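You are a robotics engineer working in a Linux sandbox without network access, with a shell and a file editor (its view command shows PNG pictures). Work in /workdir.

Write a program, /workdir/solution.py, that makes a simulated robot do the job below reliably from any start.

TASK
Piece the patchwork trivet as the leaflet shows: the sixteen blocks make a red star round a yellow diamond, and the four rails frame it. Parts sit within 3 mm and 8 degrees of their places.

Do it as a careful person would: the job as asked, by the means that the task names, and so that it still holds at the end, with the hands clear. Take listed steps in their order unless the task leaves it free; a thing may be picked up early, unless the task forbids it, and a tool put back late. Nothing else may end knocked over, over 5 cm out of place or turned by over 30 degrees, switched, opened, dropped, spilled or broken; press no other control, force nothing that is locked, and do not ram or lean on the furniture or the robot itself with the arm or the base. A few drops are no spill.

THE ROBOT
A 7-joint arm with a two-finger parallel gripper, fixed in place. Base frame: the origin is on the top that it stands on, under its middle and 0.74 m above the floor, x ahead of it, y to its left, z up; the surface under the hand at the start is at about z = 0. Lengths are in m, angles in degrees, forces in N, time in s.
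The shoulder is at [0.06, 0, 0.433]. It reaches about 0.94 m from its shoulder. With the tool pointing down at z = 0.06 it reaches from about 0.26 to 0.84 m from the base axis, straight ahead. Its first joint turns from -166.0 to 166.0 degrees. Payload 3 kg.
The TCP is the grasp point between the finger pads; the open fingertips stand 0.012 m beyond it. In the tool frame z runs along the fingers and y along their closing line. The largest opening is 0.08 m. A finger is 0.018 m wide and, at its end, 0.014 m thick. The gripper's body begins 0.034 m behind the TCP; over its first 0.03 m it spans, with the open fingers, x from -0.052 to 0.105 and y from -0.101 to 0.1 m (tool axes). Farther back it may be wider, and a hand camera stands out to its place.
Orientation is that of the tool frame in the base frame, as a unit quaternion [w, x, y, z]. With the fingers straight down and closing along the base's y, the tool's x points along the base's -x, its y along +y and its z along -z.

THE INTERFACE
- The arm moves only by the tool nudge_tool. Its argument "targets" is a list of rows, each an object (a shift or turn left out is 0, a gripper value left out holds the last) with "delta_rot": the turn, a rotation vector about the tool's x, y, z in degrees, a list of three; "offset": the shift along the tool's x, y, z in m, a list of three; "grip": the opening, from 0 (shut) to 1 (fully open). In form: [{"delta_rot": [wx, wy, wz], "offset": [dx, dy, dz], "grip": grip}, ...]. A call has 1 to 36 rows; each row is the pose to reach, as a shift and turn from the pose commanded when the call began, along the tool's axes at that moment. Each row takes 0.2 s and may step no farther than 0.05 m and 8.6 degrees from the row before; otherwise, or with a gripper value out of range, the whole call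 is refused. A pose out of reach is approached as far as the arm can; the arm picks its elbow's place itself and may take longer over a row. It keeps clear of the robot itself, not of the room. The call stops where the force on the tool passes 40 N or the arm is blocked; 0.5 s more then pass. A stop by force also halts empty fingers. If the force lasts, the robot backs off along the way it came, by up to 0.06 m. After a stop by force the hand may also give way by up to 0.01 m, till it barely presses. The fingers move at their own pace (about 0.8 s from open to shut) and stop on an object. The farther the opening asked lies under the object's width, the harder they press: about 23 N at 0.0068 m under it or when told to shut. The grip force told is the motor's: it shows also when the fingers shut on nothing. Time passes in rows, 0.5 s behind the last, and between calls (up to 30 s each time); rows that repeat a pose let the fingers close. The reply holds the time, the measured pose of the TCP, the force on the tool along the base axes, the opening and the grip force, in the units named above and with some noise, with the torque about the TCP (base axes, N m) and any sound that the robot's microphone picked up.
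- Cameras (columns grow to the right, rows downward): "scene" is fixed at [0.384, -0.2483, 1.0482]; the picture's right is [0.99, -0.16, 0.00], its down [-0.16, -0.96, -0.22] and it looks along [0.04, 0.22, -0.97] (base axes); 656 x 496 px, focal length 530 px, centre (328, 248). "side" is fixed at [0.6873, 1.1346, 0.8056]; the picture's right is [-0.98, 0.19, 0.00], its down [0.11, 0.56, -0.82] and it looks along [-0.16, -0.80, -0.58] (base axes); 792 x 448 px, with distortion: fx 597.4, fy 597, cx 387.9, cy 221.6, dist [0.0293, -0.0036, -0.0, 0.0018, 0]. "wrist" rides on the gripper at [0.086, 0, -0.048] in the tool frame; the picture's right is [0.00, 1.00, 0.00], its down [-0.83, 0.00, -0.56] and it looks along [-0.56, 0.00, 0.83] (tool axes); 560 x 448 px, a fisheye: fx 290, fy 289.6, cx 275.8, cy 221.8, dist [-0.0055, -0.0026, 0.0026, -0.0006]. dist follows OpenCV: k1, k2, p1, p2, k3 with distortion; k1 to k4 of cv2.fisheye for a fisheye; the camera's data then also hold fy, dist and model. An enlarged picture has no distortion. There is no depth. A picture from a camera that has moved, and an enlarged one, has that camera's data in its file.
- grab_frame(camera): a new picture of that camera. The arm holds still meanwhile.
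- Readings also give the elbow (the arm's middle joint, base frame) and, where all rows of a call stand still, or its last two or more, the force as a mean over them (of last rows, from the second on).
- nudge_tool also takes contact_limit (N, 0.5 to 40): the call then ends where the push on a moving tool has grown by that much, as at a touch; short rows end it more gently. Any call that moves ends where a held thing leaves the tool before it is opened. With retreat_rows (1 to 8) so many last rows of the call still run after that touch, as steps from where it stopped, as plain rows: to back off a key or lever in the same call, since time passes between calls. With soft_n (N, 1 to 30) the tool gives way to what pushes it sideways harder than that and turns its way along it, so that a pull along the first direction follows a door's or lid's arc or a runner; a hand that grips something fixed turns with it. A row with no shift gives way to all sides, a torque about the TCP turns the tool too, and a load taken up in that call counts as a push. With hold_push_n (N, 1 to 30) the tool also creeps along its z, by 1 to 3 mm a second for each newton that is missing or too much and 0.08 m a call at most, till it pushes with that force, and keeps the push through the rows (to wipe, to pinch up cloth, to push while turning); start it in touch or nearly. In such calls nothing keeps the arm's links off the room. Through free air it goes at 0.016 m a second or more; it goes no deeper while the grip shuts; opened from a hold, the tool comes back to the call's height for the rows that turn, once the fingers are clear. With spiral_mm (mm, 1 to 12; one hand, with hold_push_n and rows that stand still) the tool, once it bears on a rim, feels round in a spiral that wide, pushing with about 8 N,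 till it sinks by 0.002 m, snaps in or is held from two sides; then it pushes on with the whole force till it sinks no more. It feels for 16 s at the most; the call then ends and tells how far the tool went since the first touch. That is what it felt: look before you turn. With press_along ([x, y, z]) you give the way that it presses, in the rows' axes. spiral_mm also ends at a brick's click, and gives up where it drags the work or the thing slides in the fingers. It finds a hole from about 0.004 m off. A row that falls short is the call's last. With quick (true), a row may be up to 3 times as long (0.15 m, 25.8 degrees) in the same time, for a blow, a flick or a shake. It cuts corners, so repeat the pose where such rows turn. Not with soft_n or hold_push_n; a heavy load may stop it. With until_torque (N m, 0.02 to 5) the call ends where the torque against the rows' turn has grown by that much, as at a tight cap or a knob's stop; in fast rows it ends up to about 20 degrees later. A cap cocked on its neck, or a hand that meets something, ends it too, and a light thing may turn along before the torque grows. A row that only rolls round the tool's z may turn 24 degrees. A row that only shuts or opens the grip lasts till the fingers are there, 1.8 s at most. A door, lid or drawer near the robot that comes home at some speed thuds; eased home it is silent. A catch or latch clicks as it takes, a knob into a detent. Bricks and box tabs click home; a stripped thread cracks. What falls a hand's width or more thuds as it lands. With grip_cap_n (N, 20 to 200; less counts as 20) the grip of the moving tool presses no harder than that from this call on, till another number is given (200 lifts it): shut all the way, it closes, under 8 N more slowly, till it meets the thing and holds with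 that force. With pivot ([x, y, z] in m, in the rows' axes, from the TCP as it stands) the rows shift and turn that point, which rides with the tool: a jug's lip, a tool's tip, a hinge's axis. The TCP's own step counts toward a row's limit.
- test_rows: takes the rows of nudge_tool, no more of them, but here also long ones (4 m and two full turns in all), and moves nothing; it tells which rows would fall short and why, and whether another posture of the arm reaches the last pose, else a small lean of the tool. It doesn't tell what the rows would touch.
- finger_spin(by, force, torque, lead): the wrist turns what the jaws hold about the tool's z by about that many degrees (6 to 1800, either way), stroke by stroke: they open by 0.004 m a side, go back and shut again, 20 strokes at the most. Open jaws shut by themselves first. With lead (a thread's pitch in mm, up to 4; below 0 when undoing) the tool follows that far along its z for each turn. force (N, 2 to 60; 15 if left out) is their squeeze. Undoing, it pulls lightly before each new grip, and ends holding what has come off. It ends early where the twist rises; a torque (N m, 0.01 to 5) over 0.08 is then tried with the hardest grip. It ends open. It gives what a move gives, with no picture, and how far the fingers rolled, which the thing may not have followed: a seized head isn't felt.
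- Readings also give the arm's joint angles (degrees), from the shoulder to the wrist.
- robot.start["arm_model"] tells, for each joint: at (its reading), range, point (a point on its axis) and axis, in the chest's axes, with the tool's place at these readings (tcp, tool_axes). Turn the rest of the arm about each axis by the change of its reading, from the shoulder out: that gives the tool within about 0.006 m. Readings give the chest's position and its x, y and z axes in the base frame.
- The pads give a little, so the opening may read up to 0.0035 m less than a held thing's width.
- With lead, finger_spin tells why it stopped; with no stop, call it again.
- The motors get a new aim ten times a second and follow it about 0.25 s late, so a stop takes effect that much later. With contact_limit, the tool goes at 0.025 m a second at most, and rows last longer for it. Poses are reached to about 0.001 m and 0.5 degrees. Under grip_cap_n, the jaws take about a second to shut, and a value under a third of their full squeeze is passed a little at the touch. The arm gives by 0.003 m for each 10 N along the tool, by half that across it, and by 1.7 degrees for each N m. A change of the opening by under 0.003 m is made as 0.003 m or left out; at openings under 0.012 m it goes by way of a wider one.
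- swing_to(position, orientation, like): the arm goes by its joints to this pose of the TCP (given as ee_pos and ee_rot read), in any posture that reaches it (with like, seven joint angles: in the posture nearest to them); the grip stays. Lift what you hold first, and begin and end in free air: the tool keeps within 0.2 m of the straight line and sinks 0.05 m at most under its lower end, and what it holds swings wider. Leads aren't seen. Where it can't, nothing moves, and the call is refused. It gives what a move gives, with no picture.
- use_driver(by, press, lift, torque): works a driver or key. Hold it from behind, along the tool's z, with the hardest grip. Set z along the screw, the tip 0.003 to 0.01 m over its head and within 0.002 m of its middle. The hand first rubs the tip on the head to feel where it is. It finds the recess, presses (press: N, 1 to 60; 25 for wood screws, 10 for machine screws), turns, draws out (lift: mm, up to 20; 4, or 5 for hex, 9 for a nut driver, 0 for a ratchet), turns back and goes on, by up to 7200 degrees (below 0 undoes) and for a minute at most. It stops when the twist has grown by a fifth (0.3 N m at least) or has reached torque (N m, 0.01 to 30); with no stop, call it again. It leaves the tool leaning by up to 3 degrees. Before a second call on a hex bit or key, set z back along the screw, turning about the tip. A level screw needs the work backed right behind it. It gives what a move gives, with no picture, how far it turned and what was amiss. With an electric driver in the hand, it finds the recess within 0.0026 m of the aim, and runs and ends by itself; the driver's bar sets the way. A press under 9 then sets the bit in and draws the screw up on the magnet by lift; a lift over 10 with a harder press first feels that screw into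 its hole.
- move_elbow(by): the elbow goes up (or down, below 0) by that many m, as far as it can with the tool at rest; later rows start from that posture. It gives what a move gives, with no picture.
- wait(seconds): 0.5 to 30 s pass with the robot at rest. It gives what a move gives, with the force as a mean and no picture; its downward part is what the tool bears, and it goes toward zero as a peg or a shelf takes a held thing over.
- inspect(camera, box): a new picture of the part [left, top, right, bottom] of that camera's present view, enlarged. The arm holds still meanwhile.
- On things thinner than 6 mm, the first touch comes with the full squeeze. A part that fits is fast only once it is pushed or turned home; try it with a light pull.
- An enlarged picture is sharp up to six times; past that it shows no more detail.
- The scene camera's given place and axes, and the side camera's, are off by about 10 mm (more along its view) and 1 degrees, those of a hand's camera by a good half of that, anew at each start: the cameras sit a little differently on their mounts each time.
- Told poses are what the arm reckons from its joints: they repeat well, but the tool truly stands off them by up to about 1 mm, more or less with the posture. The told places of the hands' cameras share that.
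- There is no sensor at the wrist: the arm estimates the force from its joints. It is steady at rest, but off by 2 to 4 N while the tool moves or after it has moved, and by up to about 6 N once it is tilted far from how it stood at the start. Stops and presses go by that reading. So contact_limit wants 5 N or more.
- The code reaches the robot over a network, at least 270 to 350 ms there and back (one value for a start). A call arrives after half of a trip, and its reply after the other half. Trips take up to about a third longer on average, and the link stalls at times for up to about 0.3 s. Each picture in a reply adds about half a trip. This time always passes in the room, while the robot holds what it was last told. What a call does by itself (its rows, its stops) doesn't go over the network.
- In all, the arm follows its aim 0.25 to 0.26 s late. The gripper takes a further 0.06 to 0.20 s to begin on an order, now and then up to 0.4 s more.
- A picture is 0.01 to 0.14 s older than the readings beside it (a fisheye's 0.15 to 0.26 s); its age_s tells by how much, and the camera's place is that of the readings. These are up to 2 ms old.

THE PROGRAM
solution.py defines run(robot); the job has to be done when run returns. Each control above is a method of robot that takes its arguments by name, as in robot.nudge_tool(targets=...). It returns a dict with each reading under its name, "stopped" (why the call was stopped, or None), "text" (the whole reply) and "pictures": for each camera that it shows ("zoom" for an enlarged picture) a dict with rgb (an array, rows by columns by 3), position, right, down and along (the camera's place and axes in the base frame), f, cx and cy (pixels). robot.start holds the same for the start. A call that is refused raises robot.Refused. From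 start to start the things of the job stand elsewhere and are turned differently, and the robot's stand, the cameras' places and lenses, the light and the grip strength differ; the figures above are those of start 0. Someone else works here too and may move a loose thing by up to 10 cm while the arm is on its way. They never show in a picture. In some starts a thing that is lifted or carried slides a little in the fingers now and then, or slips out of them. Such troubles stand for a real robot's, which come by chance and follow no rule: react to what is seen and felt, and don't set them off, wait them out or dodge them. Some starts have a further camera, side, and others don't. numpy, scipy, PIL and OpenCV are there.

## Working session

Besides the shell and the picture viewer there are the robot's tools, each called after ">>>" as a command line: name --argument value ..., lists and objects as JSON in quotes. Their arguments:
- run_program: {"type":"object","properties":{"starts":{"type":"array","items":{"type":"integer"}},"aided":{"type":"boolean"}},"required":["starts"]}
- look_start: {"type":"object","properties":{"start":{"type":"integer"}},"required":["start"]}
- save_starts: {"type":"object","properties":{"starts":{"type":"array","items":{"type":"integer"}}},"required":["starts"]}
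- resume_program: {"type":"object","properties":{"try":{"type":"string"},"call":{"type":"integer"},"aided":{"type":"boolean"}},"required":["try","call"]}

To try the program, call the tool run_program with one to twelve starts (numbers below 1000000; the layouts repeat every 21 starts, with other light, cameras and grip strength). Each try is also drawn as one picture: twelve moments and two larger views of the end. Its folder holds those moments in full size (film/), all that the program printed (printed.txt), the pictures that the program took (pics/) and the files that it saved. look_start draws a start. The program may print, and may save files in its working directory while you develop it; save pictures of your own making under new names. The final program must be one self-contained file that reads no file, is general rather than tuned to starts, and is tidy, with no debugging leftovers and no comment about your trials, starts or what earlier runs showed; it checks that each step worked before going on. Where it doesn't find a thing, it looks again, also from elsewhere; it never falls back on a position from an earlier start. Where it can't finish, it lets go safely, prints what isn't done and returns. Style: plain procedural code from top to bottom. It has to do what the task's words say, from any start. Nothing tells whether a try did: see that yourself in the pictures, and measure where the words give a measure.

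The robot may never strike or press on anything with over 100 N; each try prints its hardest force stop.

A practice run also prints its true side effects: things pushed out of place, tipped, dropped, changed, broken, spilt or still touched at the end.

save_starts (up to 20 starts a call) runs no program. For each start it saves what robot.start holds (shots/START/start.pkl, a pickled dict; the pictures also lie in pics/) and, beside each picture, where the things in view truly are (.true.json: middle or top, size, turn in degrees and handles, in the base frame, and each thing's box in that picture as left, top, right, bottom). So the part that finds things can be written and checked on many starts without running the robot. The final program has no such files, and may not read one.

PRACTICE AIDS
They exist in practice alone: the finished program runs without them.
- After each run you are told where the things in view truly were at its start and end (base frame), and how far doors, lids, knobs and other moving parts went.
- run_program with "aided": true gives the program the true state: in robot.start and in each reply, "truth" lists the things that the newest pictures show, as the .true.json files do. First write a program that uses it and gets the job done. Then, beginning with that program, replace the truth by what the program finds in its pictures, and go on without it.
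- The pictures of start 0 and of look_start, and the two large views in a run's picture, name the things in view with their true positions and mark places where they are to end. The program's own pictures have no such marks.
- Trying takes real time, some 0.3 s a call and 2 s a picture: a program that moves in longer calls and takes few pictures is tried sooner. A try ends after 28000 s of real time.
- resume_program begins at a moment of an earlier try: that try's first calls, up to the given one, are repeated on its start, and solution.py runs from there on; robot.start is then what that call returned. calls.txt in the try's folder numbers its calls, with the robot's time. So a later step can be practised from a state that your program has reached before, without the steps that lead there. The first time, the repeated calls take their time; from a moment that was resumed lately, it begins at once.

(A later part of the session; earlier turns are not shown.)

>>> run_program --starts '[378,379,380,381,382,383,384,385,386,387,388]' --aided false

```text
start 378: the program ran to its end; ended at 1090 s after 653 calls; force stops 0; side effects: none; picture: runs/040_start378/film.png
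truly, at the start (base frame, m): trivet backboard middle [0.421, 0.043, 0.013], turned 52.0 degrees; cream quilt block middle [0.741, 0.249, 0.015], turned 134.0 degrees; red and cream quilt block middle [0.431, 0.301, 0.007], turned -129.0 degrees; red and cream quilt block middle [0.688, 0.302, 0.015], turned 135.0 degrees; cream quilt block middle [0.567, 0.182, 0.015], turned -132.0 degrees; red and cream quilt block middle [0.734, 0.136, 0.015], turned -44.0 degrees; blue and yellow quilt block middle [0.283, -0.102, 0.015], turned -42.0 degrees; blue and yellow quilt block middle [0.794, 0.196, 0.015], turned 133.0 degrees; red and cream quilt block middle [0.628, 0.242, 0.015], turned 46.0 degrees; red and cream quilt block middle [0.681, 0.189, 0.015], turned 42.0 degrees; blue and yellow quilt block middle [0.336, -0.155, 0.015], turned 45.0 degrees; blue and yellow quilt block middle [0.23, -0.049, 0.015], turned -43.0 degrees; red and cream quilt block middle [0.684, 0.048, 0.015], turned -76.0 degrees; cream quilt block middle [0.437, -0.196, 0.013], turned -41.0 degrees; red and cream quilt block middle [0.612, -0.018, 0.007], turned -19.0 degrees; red and cream quilt block middle [0.487, 0.389, 0.007], turned 9.0 degrees
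truly, at the end (base frame, m): trivet backboard middle [0.421, 0.043, 0.013], turned 52.0 degrees; cream quilt block middle [0.324, 0.031, 0.018], turned -37.0 degrees; red and cream quilt block middle [0.489, 0.019, 0.018], turned -127.0 degrees; red and cream quilt block middle [0.38, 0.105, 0.018], turned 142.0 degrees; cream quilt block middle [0.518, 0.056, 0.018], turned 142.0 degrees; red and cream quilt block middle [0.445, 0.112, 0.018], turned -38.0 degrees; blue and yellow quilt block middle [0.389, 0.039, 0.018], turned -38.0 degrees; blue and yellow quilt block middle [0.417, 0.075, 0.018], turned -128.0 degrees; red and cream quilt block middle [0.461, -0.017, 0.018], turned -38.0 degrees; red and cream quilt block middle [0.482, 0.084, 0.018], turned 52.0 degrees; blue and yellow quilt block middle [0.425, 0.011, 0.018], turned 52.0 degrees; blue and yellow quilt block middle [0.453, 0.048, 0.018], turned 142.0 degrees; red and cream quilt block middle [0.397, -0.026, 0.018], turned 142.0 degrees; cream quilt block middle [0.433, -0.054, 0.018], turned -38.0 degrees; red and cream quilt block middle [0.353, 0.068, 0.018], turned 52.0 degrees; red and cream quilt block middle [0.36, 0.003, 0.018], turned -127.0 degrees
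Trouble with a cream part: it slipped out of the fingers
Trouble with a rail part: it slipped out of the fingers
The trivet is pieced.

start 379: the program ran to its end; ended at 1199 s after 711 calls; force stops 0; side effects: none; picture: runs/040_start379/film.png
truly, at the start (base frame, m): trivet backboard middle [0.425, -0.02, 0.013], turned -135.0 degrees; cream quilt block middle [0.731, 0.241, 0.015], turned 132.0 degrees; red and cream quilt block middle [0.511, 0.275, 0.015], turned 8.0 degrees; red and cream quilt block middle [0.679, 0.296, 0.015], turned 134.0 degrees; cream quilt block middle [0.531, 0.174, 0.015], turned -35.0 degrees; red and cream quilt block middle [0.745, 0.085, 0.013], turned 122.0 degrees; blue and yellow quilt block middle [0.275, -0.111, 0.015], turned -40.0 degrees; blue and yellow quilt block middle [0.818, 0.157, 0.013], turned 37.0 degrees; red and cream quilt block middle [0.617, 0.237, 0.015], turned 44.0 degrees; red and cream quilt block middle [0.669, 0.183, 0.015], turned 41.0 degrees; blue and yellow quilt block middle [0.33, -0.162, 0.015], turned 47.0 degrees; blue and yellow quilt block middle [0.22, -0.06, 0.015], turned -40.0 degrees; red and cream quilt block middle [0.677, 0.049, 0.015], turned -146.0 degrees; cream quilt block middle [0.386, -0.213, 0.015], turned 137.0 degrees; red and cream quilt block middle [0.607, 0.124, 0.015], turned -138.0 degrees; red and cream quilt block middle [0.55, 0.508, 0.007], turned 127.0 degrees
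truly, at the end (base frame, m): trivet backboard middle [0.428, -0.006, 0.013], turned -134.0 degrees; cream quilt block middle [0.427, 0.091, 0.018], turned 46.0 degrees; red and cream quilt block middle [0.493, 0.027, 0.018], turned 46.0 degrees; red and cream quilt block middle [0.395, 0.059, 0.018], turned 136.0 degrees; cream quilt block middle [0.429, -0.104, 0.018], turned -134.0 degrees; red and cream quilt block middle [0.363, 0.027, 0.018], turned 46.0 degrees; blue and yellow quilt block middle [0.428, 0.027, 0.018], turned -134.0 degrees; blue and yellow quilt block middle [0.395, -0.006, 0.018], turned -44.0 degrees; red and cream quilt block middle [0.363, -0.039, 0.018], turned -133.0 degrees; red and cream quilt block middle [0.396, -0.071, 0.018], turned 136.0 degrees; blue and yellow quilt block middle [0.46, -0.005, 0.018], turned 135.0 degrees; blue and yellow quilt block middle [0.429, -0.038, 0.018], turned 45.0 degrees; red and cream quilt block middle [0.462, -0.071, 0.018], turned -45.0 degrees; cream quilt block middle [0.526, -0.004, 0.018], turned -134.0 degrees; red and cream quilt block middle [0.494, -0.037, 0.018], turned -134.0 degrees; red and cream quilt block middle [0.46, 0.06, 0.018], turned -44.0 degrees
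Trouble with a red part: it slipped out of the fingers
Trouble with a red part: it slipped out of the fingers
Trouble with a red part: it slipped out of the fingers
The trivet is pieced.

start 380: the program ran to its end; ended at 1261 s after 723 calls; force stops 0; side effects: none; picture: runs/040_start380/film.png
truly, at the start (base frame, m): trivet backboard middle [0.396, -0.026, 0.013], turned -137.0 degrees; cream quilt block middle [0.735, 0.211, 0.015], turned 77.0 degrees; red and cream quilt block middle [0.358, 0.271, 0.007], turned -139.0 degrees; red and cream quilt block middle [0.663, 0.27, 0.015], turned 165.0 degrees; cream quilt block middle [0.508, 0.132, 0.015], turned 101.0 degrees; red and cream quilt block middle [0.681, 0.056, 0.015], turned -93.0 degrees; blue and yellow quilt block middle [0.225, -0.128, 0.015], turned 126.0 degrees; blue and yellow quilt block middle [0.776, 0.152, 0.015], turned 148.0 degrees; red and cream quilt block middle [0.608, 0.219, 0.015], turned 176.0 degrees; red and cream quilt block middle [0.645, 0.154, 0.015], turned 42.0 degrees; blue and yellow quilt block middle [0.289, -0.181, 0.015], turned 46.0 degrees; blue and yellow quilt block middle [0.181, -0.077, 0.015], turned -42.0 degrees; red and cream quilt block middle [0.619, 0.006, 0.015], turned 124.0 degrees; cream quilt block middle [0.37, -0.236, 0.015], turned -99.0 degrees; red and cream quilt block middle [0.576, 0.09, 0.015], turned 121.0 degrees; red and cream quilt block middle [0.461, 0.307, 0.007], turned -77.0 degrees
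truly, at the end (base frame, m): trivet backboard middle [0.396, -0.026, 0.013], turned -137.0 degrees; cream quilt block middle [0.298, -0.023, 0.018], turned 132.0 degrees; red and cream quilt block middle [0.36, -0.09, 0.018], turned 133.0 degrees; red and cream quilt block middle [0.332, 0.009, 0.018], turned 42.0 degrees; cream quilt block middle [0.493, -0.031, 0.018], turned -137.0 degrees; red and cream quilt block middle [0.462, 0.003, 0.018], turned 42.0 degrees; blue and yellow quilt block middle [0.397, 0.006, 0.018], turned -138.0 degrees; blue and yellow quilt block middle [0.394, -0.059, 0.018], turned 43.0 degrees; red and cream quilt block middle [0.33, -0.056, 0.018], turned -138.0 degrees; red and cream quilt block middle [0.431, 0.037, 0.018], turned -48.0 degrees; blue and yellow quilt block middle [0.427, -0.028, 0.018], turned 132.0 degrees; blue and yellow quilt block middle [0.363, -0.025, 0.018], turned -47.0 degrees; red and cream quilt block middle [0.46, -0.062, 0.018], turned -137.0 degrees; cream quilt block middle [0.392, -0.125, 0.018], turned -138.0 degrees; red and cream quilt block middle [0.425, -0.093, 0.018], turned -48.0 degrees; red and cream quilt block middle [0.366, 0.039, 0.018], turned 132.0 degrees
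Trouble with a blue part: it slipped out of the fingers
Trouble with a blue part: it slipped out of the fingers
Trouble with a blue part: it slipped out of the fingers
The trivet is pieced.

start 381: the program ran to its end; ended at 1003 s after 615 calls; force stops 0; side effects: none; picture: runs/040_start381/film.png
truly, at the start (base frame, m): trivet backboard middle [0.426, -0.026, 0.013], turned -136.0 degrees; cream quilt block middle [0.705, 0.214, 0.015], turned 134.0 degrees; red and cream quilt block middle [0.384, 0.274, 0.007], turned 77.0 degrees; red and cream quilt block middle [0.652, 0.267, 0.015], turned 135.0 degrees; cream quilt block middle [0.532, 0.147, 0.015], turned -132.0 degrees; red and cream quilt block middle [0.675, 0.066, 0.015], turned 142.0 degrees; blue and yellow quilt block middle [0.267, -0.132, 0.015], turned 41.0 degrees; blue and yellow quilt block middle [0.766, 0.124, 0.015], turned -125.0 degrees; red and cream quilt block middle [0.592, 0.207, 0.015], turned 46.0 degrees; red and cream quilt block middle [0.688, 0.145, 0.015], turned -39.0 degrees; blue and yellow quilt block middle [0.301, -0.191, 0.015], turned 45.0 degrees; blue and yellow quilt block middle [0.207, -0.083, 0.015], turned -115.0 degrees; red and cream quilt block middle [0.623, 0.009, 0.015], turned -172.0 degrees; cream quilt block middle [0.395, -0.236, 0.014], turned -154.0 degrees; red and cream quilt block middle [0.574, 0.064, 0.015], turned 120.0 degrees; red and cream quilt block middle [0.434, 0.417, 0.007], turned -41.0 degrees
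truly, at the end (base frame, m): trivet backboard middle [0.425, -0.013, 0.013], turned -136.0 degrees; cream quilt block middle [0.428, 0.084, 0.018], turned 44.0 degrees; red and cream quilt block middle [0.459, 0.052, 0.018], turned -46.0 degrees; red and cream quilt block middle [0.395, 0.053, 0.018], turned 134.0 degrees; cream quilt block middle [0.523, -0.015, 0.018], turned -136.0 degrees; red and cream quilt block middle [0.491, 0.019, 0.018], turned 44.0 degrees; blue and yellow quilt block middle [0.393, -0.011, 0.018], turned -46.0 degrees; blue and yellow quilt block middle [0.426, 0.02, 0.018], turned -137.0 degrees; red and cream quilt block middle [0.391, -0.077, 0.018], turned 133.0 degrees; red and cream quilt block middle [0.359, -0.043, 0.018], turned -137.0 degrees; blue and yellow quilt block middle [0.458, -0.013, 0.018], turned 133.0 degrees; blue and yellow quilt block middle [0.425, -0.045, 0.018], turned 44.0 degrees; red and cream quilt block middle [0.456, -0.079, 0.018], turned -46.0 degrees; cream quilt block middle [0.424, -0.111, 0.018], turned -136.0 degrees; red and cream quilt block middle [0.49, -0.047, 0.018], turned -136.0 degrees; red and cream quilt block middle [0.361, 0.022, 0.018], turned 44.0 degrees
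The trivet is pieced.

start 382: the program ran to its end; ended at 1107 s after 669 calls; force stops 0; side effects: none; picture: runs/040_start382/film.png
truly, at the start (base frame, m): trivet backboard middle [0.536, 0.048, 0.013], turned -132.0 degrees; cream quilt block middle [0.811, 0.32, 0.015], turned 134.0 degrees; red and cream quilt block middle [0.644, 0.398, 0.015], turned -137.0 degrees; red and cream quilt block middle [0.752, 0.39, 0.015], turned 43.0 degrees; cream quilt block middle [0.6, 0.224, 0.015], turned -176.0 degrees; red and cream quilt block middle [0.787, 0.193, 0.015], turned 76.0 degrees; blue and yellow quilt block middle [0.34, -0.028, 0.015], turned -40.0 degrees; blue and yellow quilt block middle [0.872, 0.225, 0.015], turned -131.0 degrees; red and cream quilt block middle [0.698, 0.313, 0.015], turned 46.0 degrees; red and cream quilt block middle [0.751, 0.26, 0.015], turned 42.0 degrees; blue and yellow quilt block middle [0.394, -0.08, 0.015], turned 47.0 degrees; blue and yellow quilt block middle [0.297, 0.048, 0.015], turned -126.0 degrees; red and cream quilt block middle [0.739, 0.129, 0.015], turned -167.0 degrees; cream quilt block middle [0.449, -0.131, 0.015], turned 137.0 degrees; red and cream quilt block middle [0.691, 0.2, 0.015], turned -137.0 degrees; red and cream quilt block middle [0.705, 0.426, 0.015], turned -47.0 degrees
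truly, at the end (base frame, m): trivet backboard middle [0.504, 0.057, 0.013], turned -128.0 degrees; cream quilt block middle [0.408, 0.045, 0.018], turned 142.0 degrees; red and cream quilt block middle [0.444, 0.017, 0.018], turned -128.0 degrees; red and cream quilt block middle [0.436, 0.082, 0.018], turned 52.0 degrees; cream quilt block middle [0.517, -0.039, 0.018], turned -38.0 degrees; red and cream quilt block middle [0.565, 0.098, 0.018], turned 52.0 degrees; blue and yellow quilt block middle [0.509, 0.025, 0.018], turned 52.0 degrees; blue and yellow quilt block middle [0.472, 0.054, 0.018], turned -38.0 degrees; red and cream quilt block middle [0.528, 0.125, 0.018], turned -38.0 degrees; red and cream quilt block middle [0.481, -0.011, 0.018], turned 142.0 degrees; blue and yellow quilt block middle [0.537, 0.061, 0.018], turned 142.0 degrees; blue and yellow quilt block middle [0.5, 0.09, 0.018], turned -128.0 degrees; red and cream quilt block middle [0.545, -0.003, 0.018], turned -38.0 degrees; cream quilt block middle [0.601, 0.07, 0.018], turned -128.0 degrees; red and cream quilt block middle [0.573, 0.034, 0.018], turned -128.0 degrees; red and cream quilt block middle [0.464, 0.119, 0.018], turned 142.0 degrees
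The trivet is pieced.

start 383: the program ran to its end; ended at 1087 s after 632 calls; force stops 0; side effects: none; picture: runs/040_start383/film.png
truly, at the start (base frame, m): trivet backboard middle [0.263, 0.216, 0.013], turned -173.0 degrees; cream quilt block middle [0.347, 0.6, 0.015], turned 179.0 degrees; red and cream quilt block middle [0.031, 0.431, 0.007], turned 50.0 degrees; red and cream quilt block middle [0.272, 0.6, 0.015], turned -180.0 degrees; cream quilt block middle [0.272, 0.43, 0.015], turned -87.0 degrees; red and cream quilt block middle [0.422, 0.515, 0.015], turned 1.0 degrees; blue and yellow quilt block middle [0.264, 0.01, 0.015], turned 6.0 degrees; blue and yellow quilt block middle [0.431, 0.63, 0.015], turned 96.0 degrees; red and cream quilt block middle [0.276, 0.541, 0.015], turned 92.0 degrees; red and cream quilt block middle [0.347, 0.515, 0.015], turned 87.0 degrees; blue and yellow quilt block middle [0.339, 0.014, 0.015], turned 93.0 degrees; blue and yellow quilt block middle [0.199, 0.005, 0.015], turned 0.0 degrees; red and cream quilt block middle [0.422, 0.43, 0.015], turned -179.0 degrees; cream quilt block middle [0.414, 0.017, 0.015], turned -177.0 degrees; red and cream quilt block middle [0.337, 0.393, 0.015], turned 5.0 degrees; red and cream quilt block middle [0.152, 0.62, 0.013], turned -103.0 degrees
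truly, at the end (base frame, m): trivet backboard middle [0.288, 0.251, 0.013], turned -174.0 degrees; cream quilt block middle [0.227, 0.175, 0.018], turned -83.0 degrees; red and cream quilt block middle [0.318, 0.185, 0.018], turned -174.0 degrees; red and cream quilt block middle [0.273, 0.18, 0.018], turned -84.0 degrees; cream quilt block middle [0.349, 0.327, 0.018], turned -84.0 degrees; red and cream quilt block middle [0.217, 0.267, 0.018], turned -174.0 degrees; blue and yellow quilt block middle [0.263, 0.271, 0.018], turned -84.0 degrees; blue and yellow quilt block middle [0.268, 0.226, 0.018], turned 6.0 degrees; red and cream quilt block middle [0.258, 0.317, 0.018], turned 6.0 degrees; red and cream quilt block middle [0.304, 0.322, 0.018], turned 96.0 degrees; blue and yellow quilt block middle [0.308, 0.276, 0.018], turned -174.0 degrees; blue and yellow quilt block middle [0.313, 0.231, 0.018], turned 96.0 degrees; red and cream quilt block middle [0.359, 0.236, 0.018], turned 6.0 degrees; cream quilt block middle [0.364, 0.19, 0.018], turned -174.0 degrees; red and cream quilt block middle [0.354, 0.282, 0.018], turned -84.0 degrees; red and cream quilt block middle [0.222, 0.22, 0.018], turned 96.0 degrees
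The trivet is pieced.

start 384: the program ran to its end; ended at 2024 s after 1226 calls; force stops 0; side effects: none; picture: runs/040_start384/film.png
truly, at the start (base frame, m): trivet backboard middle [0.443, -0.016, 0.013], turned -48.0 degrees; cream quilt block middle [0.733, 0.25, 0.015], turned 135.0 degrees; red and cream quilt block middle [0.442, 0.428, 0.007], turned -87.0 degrees; red and cream quilt block middle [0.678, 0.301, 0.015], turned 137.0 degrees; cream quilt block middle [0.562, 0.178, 0.015], turned -130.0 degrees; red and cream quilt block middle [0.736, 0.1, 0.015], turned -54.0 degrees; blue and yellow quilt block middle [0.278, -0.108, 0.015], turned -40.0 degrees; blue and yellow quilt block middle [0.779, 0.169, 0.015], turned -168.0 degrees; red and cream quilt block middle [0.624, 0.249, 0.015], turned -29.0 degrees; red and cream quilt block middle [0.688, 0.142, 0.015], turned -139.0 degrees; blue and yellow quilt block middle [0.34, -0.154, 0.015], turned -29.0 degrees; blue and yellow quilt block middle [0.224, -0.057, 0.015], turned -41.0 degrees; red and cream quilt block middle [0.67, 0.075, 0.015], turned 137.0 degrees; cream quilt block middle [0.386, -0.224, 0.015], turned -37.0 degrees; red and cream quilt block middle [0.616, 0.126, 0.015], turned -135.0 degrees; red and cream quilt block middle [0.524, 0.519, 0.007], turned 87.0 degrees
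truly, at the end (base frame, m): trivet backboard middle [0.443, -0.016, 0.013], turned -48.0 degrees; cream quilt block middle [0.449, 0.081, 0.018], turned -138.0 degrees; red and cream quilt block middle [0.48, 0.046, 0.018], turned -49.0 degrees; red and cream quilt block middle [0.408, -0.08, 0.018], turned 132.0 degrees; cream quilt block middle [0.438, -0.114, 0.018], turned 131.0 degrees; red and cream quilt block middle [0.38, 0.02, 0.018], turned 41.0 degrees; blue and yellow quilt block middle [0.411, -0.014, 0.018], turned -48.0 degrees; blue and yellow quilt block middle [0.445, 0.016, 0.018], turned -138.0 degrees; red and cream quilt block middle [0.51, 0.012, 0.018], turned 42.0 degrees; red and cream quilt block middle [0.472, -0.083, 0.018], turned -49.0 degrees; blue and yellow quilt block middle [0.476, -0.017, 0.018], turned 132.0 degrees; blue and yellow quilt block middle [0.442, -0.049, 0.018], turned 41.0 degrees; red and cream quilt block middle [0.415, 0.05, 0.018], turned 131.0 degrees; cream quilt block middle [0.52, -0.129, 0.023], turned 174.0 degrees; red and cream quilt block middle [0.507, -0.052, 0.018], turned -139.0 degrees; red and cream quilt block middle [0.376, -0.045, 0.018], turned -138.0 degrees
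Trouble with a cream part: it slipped out of the fingers
Trouble with a red part: it slipped out of the fingers
Trouble with a cream part: it slipped out of the fingers
Trouble with a cream part: no such part can be reached
Trouble with a cream part: no such part can be reached
Trouble with a cream part: no such part can be reached
Trouble with a cream part: no such part can be reached
Trouble with a cream part: no such part can be reached
Trouble with a cream part: no such part can be reached
Trouble with a cream part: no such part can be reached
Trouble with a cream part: no such part can be reached
Trouble with a cream part: no such part can be reached
Trouble with a cream part: no such part can be reached
Trouble with a cream part: no such part can be reached
Trouble with a cream part: no such part can be reached
Trouble with a cream part: no such part can be reached
Trouble with a cream part: no such part can be reached
Trouble with a cream part: no such part can be reached
Trouble with a cream part: no such part can be reached
Trouble with a cream part: no such part can be reached
Trouble with a cream part: no such part can be reached
Not done: no part at seats 16 (cream), 17 (rail), 18 (rail), 19 (rail), 20 (rail)

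start 385: the program ran to its end; ended at 1096 s after 663 calls; force stops 0; side effects: none; picture: runs/040_start385/film.png
truly, at the start (base frame, m): trivet backboard middle [0.416, -0.055, 0.013], turned -133.0 degrees; cream quilt block middle [0.708, 0.208, 0.015], turned 133.0 degrees; red and cream quilt block middle [0.527, 0.306, 0.013], turned 140.0 degrees; red and cream quilt block middle [0.656, 0.262, 0.015], turned 135.0 degrees; cream quilt block middle [0.535, 0.143, 0.015], turned -133.0 degrees; red and cream quilt block middle [0.599, 0.106, 0.015], turned -53.0 degrees; blue and yellow quilt block middle [0.226, -0.121, 0.015], turned -39.0 degrees; blue and yellow quilt block middle [0.77, 0.145, 0.015], turned 163.0 degrees; red and cream quilt block middle [0.593, 0.225, 0.015], turned -36.0 degrees; red and cream quilt block middle [0.632, 0.165, 0.015], turned -132.0 degrees; blue and yellow quilt block middle [0.282, -0.171, 0.015], turned 49.0 degrees; blue and yellow quilt block middle [0.174, -0.041, 0.015], turned 42.0 degrees; red and cream quilt block middle [0.613, 0.014, 0.015], turned 122.0 degrees; cream quilt block middle [0.338, -0.22, 0.015], turned 138.0 degrees; red and cream quilt block middle [0.554, 0.058, 0.015], turned -58.0 degrees; red and cream quilt block middle [0.49, 0.395, 0.007], turned 133.0 degrees
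truly, at the end (base frame, m): trivet backboard middle [0.408, -0.021, 0.013], turned -133.0 degrees; cream quilt block middle [0.311, -0.024, 0.018], turned -43.0 degrees; red and cream quilt block middle [0.344, -0.056, 0.018], turned -134.0 degrees; red and cream quilt block middle [0.374, 0.042, 0.018], turned 137.0 degrees; cream quilt block middle [0.406, 0.075, 0.018], turned -134.0 degrees; red and cream quilt block middle [0.473, 0.013, 0.018], turned 46.0 degrees; blue and yellow quilt block middle [0.376, -0.022, 0.018], turned -44.0 degrees; blue and yellow quilt block middle [0.408, 0.011, 0.018], turned -133.0 degrees; red and cream quilt block middle [0.44, 0.044, 0.018], turned -45.0 degrees; red and cream quilt block middle [0.378, -0.087, 0.018], turned 137.0 degrees; blue and yellow quilt block middle [0.441, -0.02, 0.018], turned 136.0 degrees; blue and yellow quilt block middle [0.409, -0.054, 0.018], turned 47.0 degrees; red and cream quilt block middle [0.443, -0.085, 0.018], turned -44.0 degrees; cream quilt block middle [0.507, -0.019, 0.018], turned 136.0 degrees; red and cream quilt block middle [0.474, -0.052, 0.018], turned -134.0 degrees; red and cream quilt block middle [0.343, 0.009, 0.018], turned 47.0 degrees
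Trouble with a blue part: it slipped out of the fingers
Trouble with a rail part: it slipped out of the fingers
The trivet is pieced.

start 386: the program ran to its end; ended at 997 s after 613 calls; force stops 0; side effects: none; picture: runs/040_start386/film.png
truly, at the start (base frame, m): trivet backboard middle [0.501, 0.016, 0.013], turned 144.0 degrees; cream quilt block middle [0.776, 0.284, 0.015], turned 134.0 degrees; red and cream quilt block middle [0.415, 0.394, 0.007], turned 74.0 degrees; red and cream quilt block middle [0.723, 0.337, 0.015], turned 135.0 degrees; cream quilt block middle [0.569, 0.212, 0.015], turned 20.0 degrees; red and cream quilt block middle [0.769, 0.171, 0.015], turned -44.0 degrees; blue and yellow quilt block middle [0.304, -0.082, 0.015], turned -43.0 degrees; blue and yellow quilt block middle [0.854, 0.247, 0.015], turned -55.0 degrees; red and cream quilt block middle [0.648, 0.313, 0.015], turned -77.0 degrees; red and cream quilt block middle [0.716, 0.224, 0.015], turned 42.0 degrees; blue and yellow quilt block middle [0.356, -0.136, 0.015], turned 44.0 degrees; blue and yellow quilt block middle [0.252, -0.028, 0.015], turned -43.0 degrees; red and cream quilt block middle [0.709, 0.111, 0.015], turned 136.0 degrees; cream quilt block middle [0.435, -0.195, 0.015], turned -129.0 degrees; red and cream quilt block middle [0.656, 0.164, 0.015], turned -137.0 degrees; red and cream quilt block middle [0.608, 0.38, 0.015], turned -60.0 degrees
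truly, at the end (base frame, m): trivet backboard middle [0.488, 0.049, 0.013], turned 144.0 degrees; cream quilt block middle [0.473, 0.145, 0.018], turned 54.0 degrees; red and cream quilt block middle [0.446, 0.108, 0.018], turned 144.0 degrees; red and cream quilt block middle [0.419, 0.07, 0.018], turned 54.0 degrees; cream quilt block middle [0.585, 0.064, 0.018], turned -36.0 degrees; red and cream quilt block middle [0.466, -0.02, 0.018], turned 144.0 degrees; blue and yellow quilt block middle [0.493, 0.017, 0.018], turned 55.0 degrees; blue and yellow quilt block middle [0.457, 0.043, 0.018], turned -36.0 degrees; red and cream quilt block middle [0.51, 0.118, 0.018], turned -36.0 degrees; red and cream quilt block middle [0.547, 0.091, 0.018], turned 54.0 degrees; blue and yellow quilt block middle [0.52, 0.054, 0.018], turned 145.0 degrees; blue and yellow quilt block middle [0.483, 0.08, 0.018], turned -126.0 degrees; red and cream quilt block middle [0.531, -0.011, 0.018], turned -36.0 degrees; cream quilt block middle [0.503, -0.048, 0.018], turned -126.0 degrees; red and cream quilt block middle [0.558, 0.027, 0.018], turned -125.0 degrees; red and cream quilt block middle [0.429, 0.006, 0.018], turned -126.0 degrees
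The trivet is pieced.

start 387: the program ran to its end; ended at 977 s after 603 calls; force stops 0; side effects: none; picture: runs/040_start387/film.png
truly, at the start (base frame, m): trivet backboard middle [0.457, -0.024, 0.013], turned -136.0 degrees; cream quilt block middle [0.741, 0.249, 0.015], turned 134.0 degrees; red and cream quilt block middle [0.575, 0.295, 0.015], turned 135.0 degrees; red and cream quilt block middle [0.703, 0.328, 0.015], turned 137.0 degrees; cream quilt block middle [0.567, 0.182, 0.015], turned -132.0 degrees; red and cream quilt block middle [0.719, 0.131, 0.015], turned 0.0 degrees; blue and yellow quilt block middle [0.283, -0.102, 0.015], turned -42.0 degrees; blue and yellow quilt block middle [0.823, 0.184, 0.015], turned -55.0 degrees; red and cream quilt block middle [0.628, 0.242, 0.015], turned 46.0 degrees; red and cream quilt block middle [0.681, 0.189, 0.015], turned 42.0 degrees; blue and yellow quilt block middle [0.336, -0.155, 0.015], turned 45.0 degrees; blue and yellow quilt block middle [0.23, -0.049, 0.015], turned -43.0 degrees; red and cream quilt block middle [0.674, 0.076, 0.015], turned 136.0 degrees; cream quilt block middle [0.389, -0.208, 0.015], turned 135.0 degrees; red and cream quilt block middle [0.621, 0.129, 0.015], turned -137.0 degrees; red and cream quilt block middle [0.523, 0.221, 0.015], turned -131.0 degrees
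truly, at the end (base frame, m): trivet backboard middle [0.439, 0.013, 0.013], turned -134.0 degrees; cream quilt block middle [0.342, 0.01, 0.018], turned 137.0 degrees; red and cream quilt block middle [0.405, 0.078, 0.018], turned 137.0 degrees; red and cream quilt block middle [0.373, 0.045, 0.018], turned 48.0 degrees; cream quilt block middle [0.442, -0.085, 0.018], turned -134.0 degrees; red and cream quilt block middle [0.474, -0.051, 0.018], turned -44.0 degrees; blue and yellow quilt block middle [0.407, 0.013, 0.018], turned -44.0 degrees; blue and yellow quilt block middle [0.438, 0.046, 0.018], turned -134.0 degrees; red and cream quilt block middle [0.375, -0.021, 0.018], turned -134.0 degrees; red and cream quilt block middle [0.471, 0.079, 0.018], turned -43.0 degrees; blue and yellow quilt block middle [0.472, 0.014, 0.018], turned 137.0 degrees; blue and yellow quilt block middle [0.44, -0.019, 0.018], turned 46.0 degrees; red and cream quilt block middle [0.409, -0.053, 0.018], turned 137.0 degrees; cream quilt block middle [0.537, 0.016, 0.018], turned 136.0 degrees; red and cream quilt block middle [0.505, -0.018, 0.018], turned -135.0 degrees; red and cream quilt block middle [0.504, 0.048, 0.018], turned 46.0 degrees
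The trivet is pieced.

start 388: the program ran to its end; ended at 1271 s after 722 calls; force stops 0; side effects: none; picture: runs/040_start388/film.png
truly, at the start (base frame, m): trivet backboard middle [0.442, -0.008, 0.013], turned 35.0 degrees; cream quilt block middle [0.772, 0.238, 0.015], turned 110.0 degrees; red and cream quilt block middle [0.504, 0.204, 0.015], turned -38.0 degrees; red and cream quilt block middle [0.677, 0.324, 0.015], turned -19.0 degrees; cream quilt block middle [0.567, 0.182, 0.015], turned -132.0 degrees; red and cream quilt block middle [0.734, 0.136, 0.015], turned -44.0 degrees; blue and yellow quilt block middle [0.266, -0.108, 0.015], turned -39.0 degrees; blue and yellow quilt block middle [0.834, 0.174, 0.014], turned 31.0 degrees; red and cream quilt block middle [0.628, 0.242, 0.015], turned 46.0 degrees; red and cream quilt block middle [0.681, 0.189, 0.015], turned 42.0 degrees; blue and yellow quilt block middle [0.321, -0.158, 0.015], turned 48.0 degrees; blue and yellow quilt block middle [0.21, -0.058, 0.015], turned -40.0 degrees; red and cream quilt block middle [0.658, 0.054, 0.015], turned -101.0 degrees; cream quilt block middle [0.377, -0.208, 0.015], turned 138.0 degrees; red and cream quilt block middle [0.621, 0.129, 0.015], turned -137.0 degrees; red and cream quilt block middle [0.436, 0.404, 0.007], turned -160.0 degrees
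truly, at the end (base frame, m): trivet backboard middle [0.442, -0.008, 0.013], turned 35.0 degrees; cream quilt block middle [0.345, 0.008, 0.018], turned 35.0 degrees; red and cream quilt block middle [0.501, -0.051, 0.018], turned -145.0 degrees; red and cream quilt block middle [0.421, 0.062, 0.018], turned 125.0 degrees; cream quilt block middle [0.426, -0.104, 0.018], turned 128.0 degrees; red and cream quilt block middle [0.373, -0.029, 0.018], turned -145.0 degrees; blue and yellow quilt block middle [0.447, 0.024, 0.018], turned -145.0 degrees; blue and yellow quilt block middle [0.41, -0.002, 0.018], turned -55.0 degrees; red and cream quilt block middle [0.485, 0.05, 0.018], turned -54.0 degrees; red and cream quilt block middle [0.398, -0.066, 0.018], turned 126.0 degrees; blue and yellow quilt block middle [0.474, -0.014, 0.018], turned 125.0 degrees; blue and yellow quilt block middle [0.437, -0.04, 0.018], turned 35.0 degrees; red and cream quilt block middle [0.463, -0.078, 0.018], turned -54.0 degrees; cream quilt block middle [0.538, -0.025, 0.018], turned -145.0 degrees; red and cream quilt block middle [0.512, 0.012, 0.018], turned 34.0 degrees; red and cream quilt block middle [0.384, 0.035, 0.018], turned 35.0 degrees
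Trouble with a red part: it slipped out of the fingers
The trivet is pieced.
```

View /workdir/runs/040_start384/film.png

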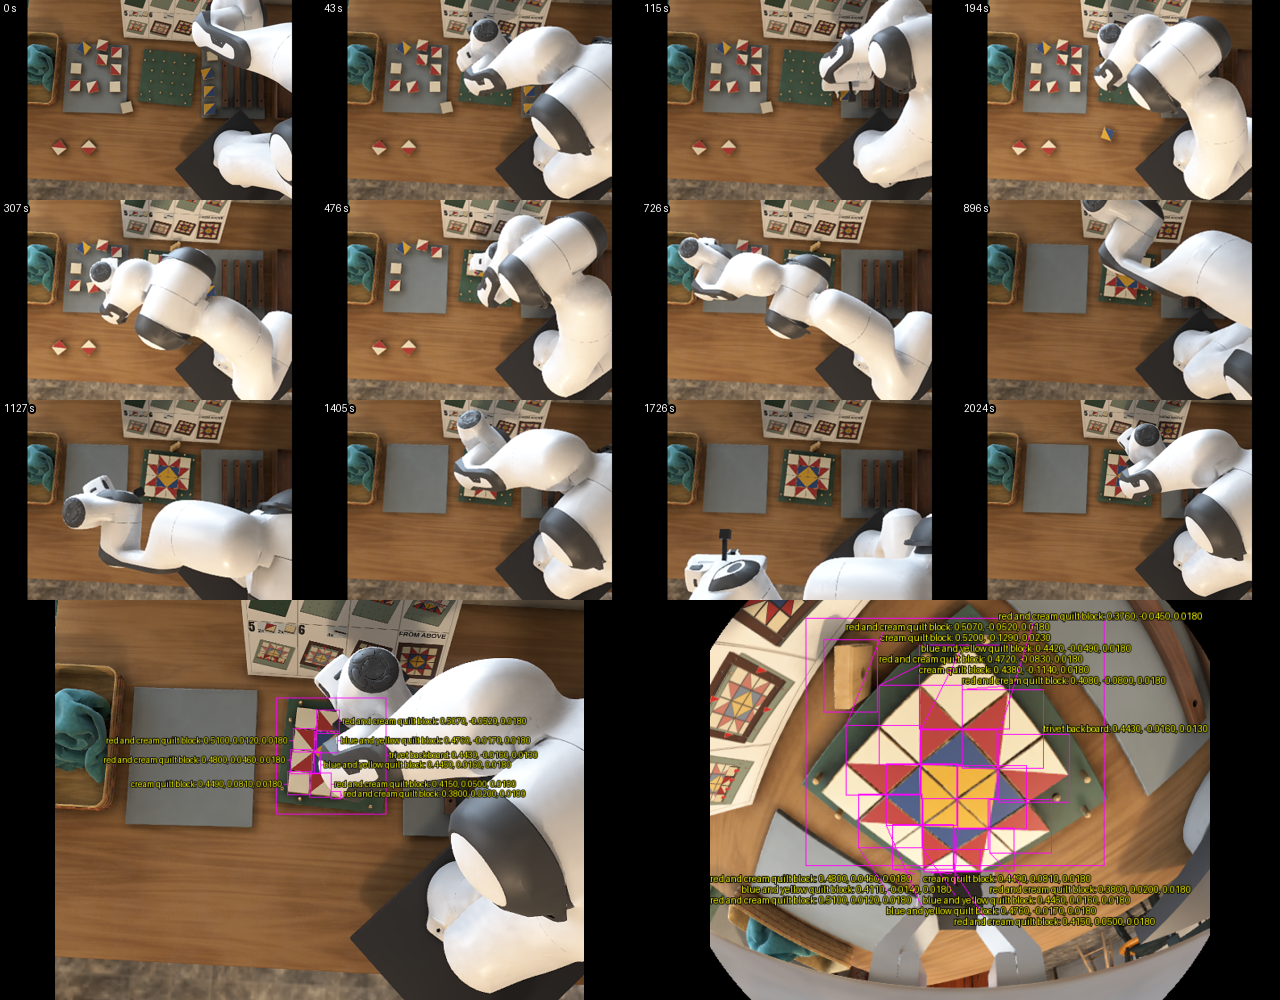

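```bash
cd /workdir; ls runs/040_start384 runs/040_start384/film; ls runs/040_start384/pics | wc -l; wc -l runs/040_start384/calls.txt; head -5 runs/040_start384/calls.txt | cut -c1-200; grep -n -i "left the tool\|thud" runs/040_start384/calls.txt | cut -c1-220; cat dev/mp.py
```

```text
runs/040_start384:
calls.txt
film
film.png
pics
printed.txt
solution.py

runs/040_start384/film:
00_0s.png
01_43s.png
02_115s.png
03_194s.png
04_307s.png
05_476s.png
06_726s.png
07_896s.png
08_1127s.png
09_1405s.png
10_1726s.png
11_2024s.png
828
1225 runs/040_start384/calls.txt
1 1.1 s nudge_tool
2 1.5 s grab_frame
3 4.5 s swing_to
4 4.8 s grab_frame
5 7.1 s swing_to
import sys, glob, os, cv2, numpy as np
d, names = sys.argv[1], sys.argv[2].split(',')
size = int(sys.argv[3]) if len(sys.argv) > 3 else 400; cols = 1600 // size
tiles = []
for n in names:
    p = glob.glob('runs/%s/pics/%03d_*.png' % (d, int(n)))[0]
    im = cv2.imread(p); h, w = im.shape[:2]; s = size / max(h, w)
    im = cv2.resize(im, None, fx=s, fy=s, interpolation=cv2.INTER_AREA)
    t = np.zeros((size, size, 3), np.uint8); t[:im.shape[0], :im.shape[1]] = im[:size, :size]
    cv2.putText(t, os.path.basename(p), (5, 20), 0, .6, (0, 255, 255), 2)
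    tiles.append(t)
while len(tiles) % cols: tiles.append(0 * tiles[0])
cv2.imwrite('tmp/m.png', np.vstack([np.hstack(tiles[i:i + cols]) for i in range(0, len(tiles), cols)]))
```

```bash
cd /workdir && awk '$2>850 && $2<1180' runs/040_start384/calls.txt | awk '{printf "%s:%s:%s ", $1, int($2), substr($4,1,4)}'; echo; ls runs/040_start384/pics | grep png | tail -5; cat runs/040_start384/pics/$(ls runs/040_start384/pics | grep json | tail -1); cat dev/e18.py; cat dev/rl.sh
```

```text
504:851:swin 505:853:swin 506:855:swin 507:855:insp 508:856:grab 509:857:nudg 510:858:nudg 511:860:nudg 512:861:nudg 513:862:nudg 514:864:nudg 515:865:nudg 516:867:nudg 517:869:nudg 518:872:wait 519:875:swin 520:876:insp 521:879:swin 522:880:insp 523:882:swin 524:884:swin 525:884:grab 526:886:swin 527:887:grab 528:888:swin 529:889:grab 530:890:swin 531:891:grab 532:892:swin 533:892:grab 534:894:swin 535:894:grab 536:896:swin 537:896:grab 538:898:swin 539:898:grab 540:901:swin 541:901:grab 542:902:swin 543:903:grab 544:904:swin 545:905:grab 546:906:swin 547:907:grab 548:908:swin 549:908:grab 550:910:swin 551:911:grab 552:923:swin 553:926:swin 554:926:insp 555:930:swin 556:930:insp 557:932:swin 558:933:insp 559:941:wait 560:943:swin 561:943:insp 562:946:swin 563:946:insp 564:948:swin 565:950:swin 566:951:grab 567:953:swin 568:953:grab 569:955:swin 570:955:grab 571:957:swin 572:957:grab 573:959:swin 574:959:grab 575:961:swin 576:961:grab 577:963:swin 578:963:grab 579:964:swin 580:965:grab 581:967:swin 582:967:grab 583:969:swin 584:969:grab 585:971:swin 586:971:grab 587:972:swin 588:973:grab 589:974:swin 590:975:grab 591:976:swin 592:977:grab 593:991:swin 594:994:swin 595:994:insp 596:998:swin 597:998:insp 598:1001:swin 599:1001:insp 600:1010:wait 601:1011:swin 602:1011:insp 603:1014:swin 604:1014:insp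 605:1017:swin 606:1018:swin 607:1019:grab 608:1020:swin 609:1021:grab 610:1023:swin 611:1023:grab 612:1025:swin 613:1025:grab 614:1027:swin 615:1027:grab 616:1029:swin 617:1030:grab 618:1031:swin 619:1032:grab 620:1033:swin 621:1034:grab 622:1035:swin 623:1035:grab 624:1037:swin 625:1037:grab 626:1039:swin 627:1039:grab 628:1041:swin 629:1041:grab 630:1043:swin 631:1043:grab 632:1045:swin 633:1045:grab 634:1058:swin 635:1061:swin 636:1061:insp 637:1065:swin 638:1066:insp 639:1068:swin 640:1069:insp 641:1077:wait 642:1078:swin 643:1079:insp 644:1082:swin 645:1082:insp 646:1085:swin 647:1086:swin 648:1087:grab 649:1089:swin 650:1089:grab 651:1091:swin 652:1091:grab 653:1093:swin 654:1093:grab 655:1095:swin 656:1095:grab 657:1097:swin 658:1097:grab 659:1098:swin 660:1099:grab 661:1101:swin 662:1101:grab 663:1103:swin 664:1103:grab 665:1105:swin 666:1105:grab 667:1107:swin 668:1107:grab 669:1109:swin 670:1109:grab 671:1110:swin 672:1111:grab 673:1113:swin 674:1114:grab 675:1127:swin 676:1129:swin 677:1130:insp 678:1133:swin 679:1134:insp 680:1136:swin 681:1137:insp 682:1145:wait 683:1146:swin 684:1146:insp 685:1149:swin 686:1150:insp 687:1152:swin 688:1154:swin 689:1155:grab 690:1157:swin 691:1157:grab 692:1159:swin 693:1159:grab 694:1161:swin 695:1161:grab 696:1163:swin 697:1163:grab 698:1164:swin 699:1165:grab 700:1166:swin 701:1167:grab 702:1169:swin 703:1169:grab 704:1171:swin 705:1171:grab 706:1173:swin 707:1174:grab 708:1175:swin 709:1175:grab 710:1177:swin 711:1177:grab 712:1179:swin 713:1179:grab 
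987_zoom.png
989_zoom.png
991_zoom.png
994_zoom.png
997_zoom.png
{"position": [0.4443, -0.1405, 0.1935], "right": [-1.0, -0.0013, 0.0], "down": [-0.0011, 0.8285, 0.56], "along": [-0.0008, 0.56, -0.8285], "f": 312.9, "cx": 276.1, "cy": 293.4, "age_s": 0.185}# stress: twist blocks as they are let go, and drop some straight into their seats
_wrap('slide_in', None, lambda r, *a: (r, _p(S['hand']), S['force']))
_wrap('fell_into', None, lambda r, s: r or '')
_lg, _los = let_go, lower_onto_seat
_rng = np.random.default_rng(5)
def _k(seat): return [x is seat for x in S['seats']].index(True)
def let_go(seat):
    if _k(seat) in (0, 2, 4, 6, 8, 9, 12) and not seat.get('twisted'):
        seat['twisted'] = 1
        a = _rng.choice([-1, 1]) * _rng.uniform(5, 9)
        c = (S['hand'] @ S['held']['at'])[:3, 3]
        r = move(pose(c) @ spin(a) @ pose(-c) @ S['hand'], step=.002)
        say('TWIST', round(a), r)
    return _lg(seat)
def lower_onto_seat(seat):
    if _k(seat) in (5, 7, 10, 11, 14, 15) and not seat.get('dropped'):
        seat['dropped'] = 1
        plan = plan_seating(seat)
        if plan:
            travel(plan[0][0], plan[1]); measure_grip(); board_is_there(look()); plan = plan_seating(seat)
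        if plan:
            settle_at(plan[0][0]); say('DROP', _p(S['hand']))
            set_grip(S['opening'] + .012); note(S['robot'].wait(seconds=1)); held, S['held'] = S['held'], None
            move(raised(S['hand'], .015)); set_grip(0); S['held'] = held
            raise Slipped('dropped on purpose')
    return _los(seat)
#!/bin/bash
# rl.sh RUN_startK from lines
awk '/=====.*rail/{p=1} p' runs/$1/out.txt | grep -v 'board_is_there\|find_board_again\|touch_down\|search_near (\|press_home -> *$\|measure_grip (\|try_to_fill\|sink_sway\|recover\|look_at_part' | cut -d'|' -f2- | cut -c1-${4:-170} | tail -n +${2:-1} | head -${3:-50}
```

```bash
cd /workdir && ls runs/040_start384/pics | grep png | awk -F_ '$1>290 && $1<420' | tr '\n' ' '; awk '$2>790 && $2<852' runs/040_start384/calls.txt | awk '{printf "%s:%s:%s ", $1, int($2), substr($4,1,4)}'
```

```text
296_zoom.png 308_zoom.png 309_wrist.png 325_zoom.png 339_zoom.png 340_wrist.png 353_zoom.png 364_zoom.png 365_wrist.png 378_zoom.png 392_zoom.png 393_wrist.png 408_zoom.png 465:792:swin 466:795:swin 467:795:insp 468:796:test 469:798:nudg 470:800:nudg 471:801:nudg 472:803:nudg 473:805:nudg 474:807:nudg 475:808:nudg 476:810:nudg 477:811:swin 478:813:swin 479:813:insp 480:814:grab 481:815:nudg 482:816:nudg 483:817:nudg 484:819:nudg 485:821:nudg 486:822:nudg 487:823:nudg 488:824:nudg 489:827:nudg 490:829:nudg 491:831:swin 492:832:swin 493:834:swin 494:835:insp 495:835:test 496:837:nudg 497:839:nudg 498:841:nudg 499:842:nudg 500:844:nudg 501:846:nudg 502:847:nudg 503:849:nudg 504:851:swin 
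```

```bash
cd /workdir && python dev/mp.py 040_start384 507,508,520,522,554,556,558,561
```

```text
Traceback (most recent call last):
  File "/workdir/dev/mp.py", line 6, in <module>
    p = glob.glob('runs/%s/pics/%03d_*.png' % (d, int(n)))[0]
        ~~~~~~~~~~~~~~~~~~~~~~~~~~~~~~~~~~~~~~~~~~~~~~~~~~^^^
IndexError: list index out of range
```

View /workdir/tmp/m.png

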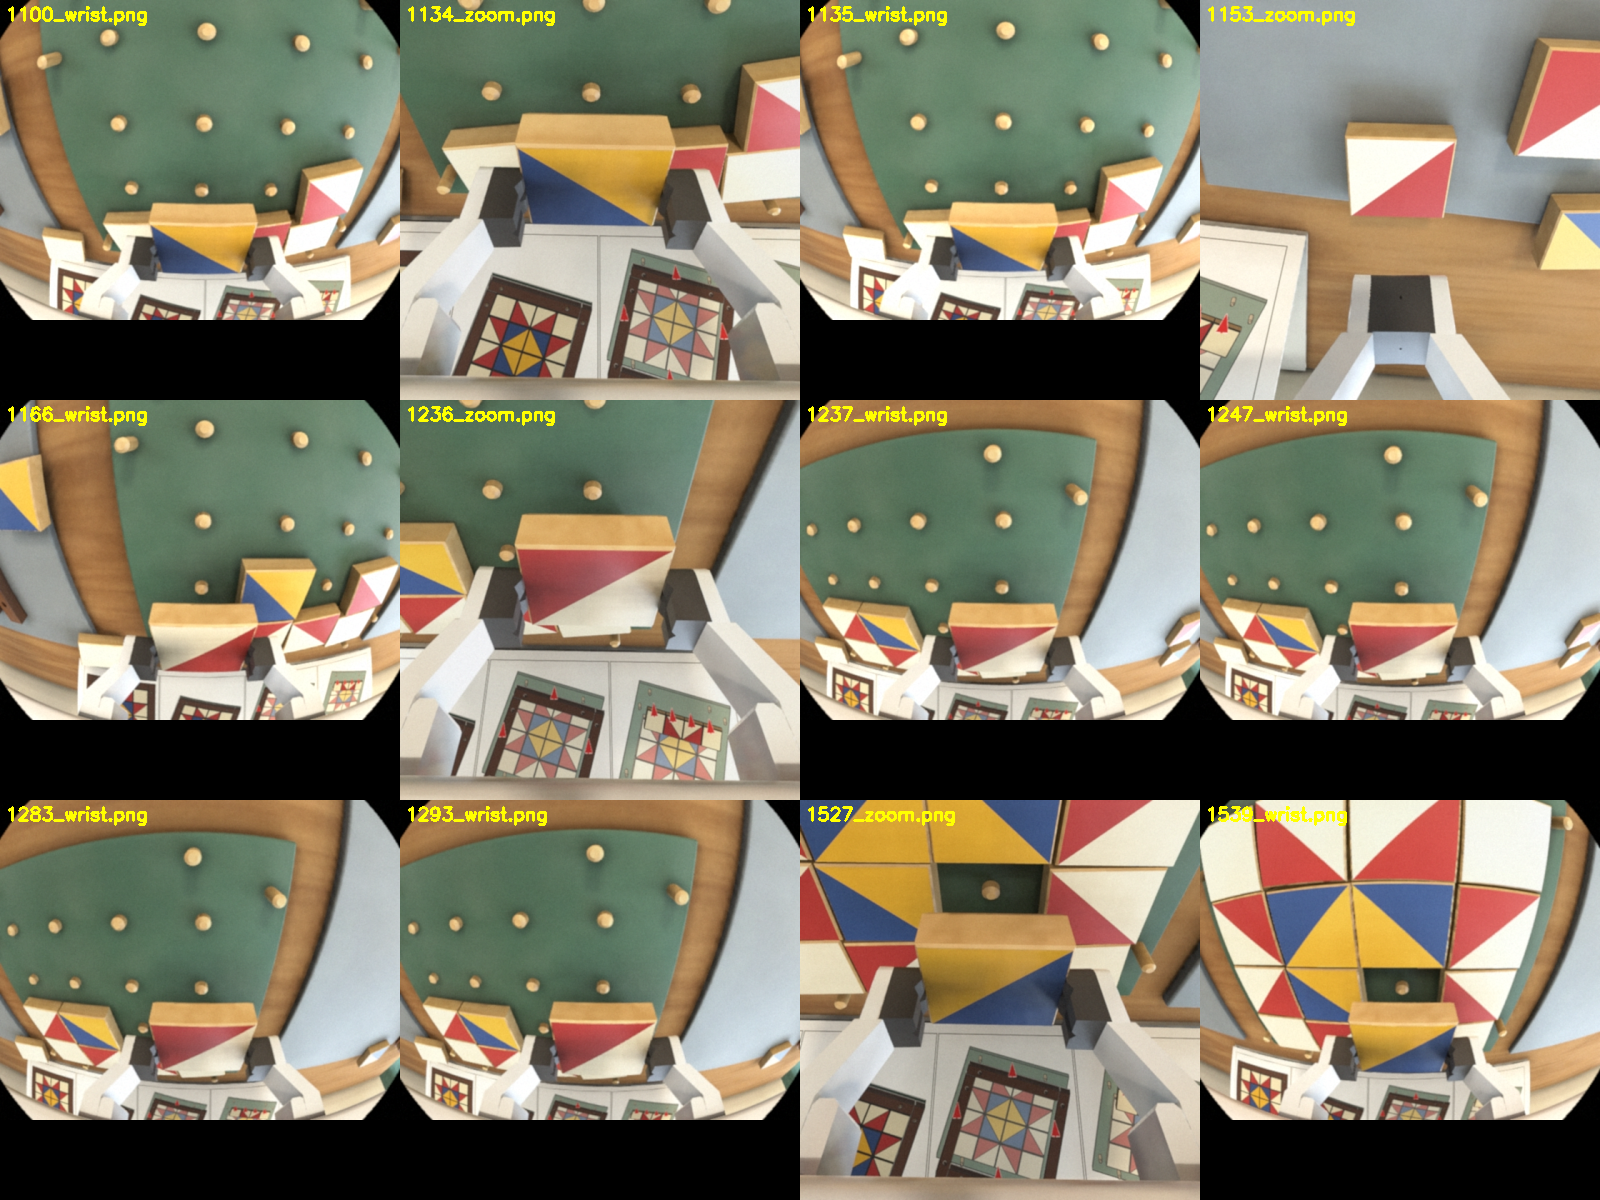

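```bash
cd /workdir && ls runs/040_start384/pics | grep png | sort -n | awk -F_ '$1>40 && $1<560' | tr '\n' ' ' | sed 's/.png//g; s/_zoom/z/g; s/_wrist/w/g'; echo; awk '$2>100 && $2<330' runs/040_start384/calls.txt | grep -E "wait|insp|grab" | awk '{printf "%s:%s:%s ", $1, int($2), substr($4,1,4)}'
```

```text
042z 044z 047z 049z 052z 055w 062z 064z 068z 092z 108z 110z 112z 115z 127z 128w 143z 155z 156w 170z 183z 185w 199z 211z 212w 225z 239z 241z 244z 246z 258z 259w 270z 281z 282w 296z 308z 309w 325z 339z 340w 353z 364z 365w 378z 392z 393w 408z 426z 427w 443z 457z 458w 470z 484z 486z 488z 490z 504z 505w 516z 529z 530w 544z 558z 559w 
75:136:insp 86:158:wait 88:160:insp 90:163:insp 92:166:insp 94:173:insp 105:190:insp 106:191:grab 119:210:insp 130:229:insp 131:229:grab 143:250:insp 155:270:insp 156:271:grab 169:290:insp 180:313:insp 181:313:grab 
```

```bash
cd /workdir && ls runs/040_start384/pics | grep zoom.png | sort -n | awk -F_ '$1>555 && $1<720' | tr '\n' ' '; L=$(ls runs/040_start384/pics | grep zoom.png | sort -n | awk -F_ '$1>555 && $1<720 {print $1+0}' | head -9 | tr '\n' ',' | sed 's/,$//'); python dev/mp.py 040_start384 108,110,112,$L
```

```text
558_zoom.png 571_zoom.png 573_zoom.png 606_zoom.png 608_zoom.png 610_zoom.png 613_zoom.png 616_zoom.png 648_zoom.png 651_zoom.png 653_zoom.png 656_zoom.png 658_zoom.png 691_zoom.png 693_zoom.png 695_zoom.png 698_zoom.png 700_zoom.png 
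```

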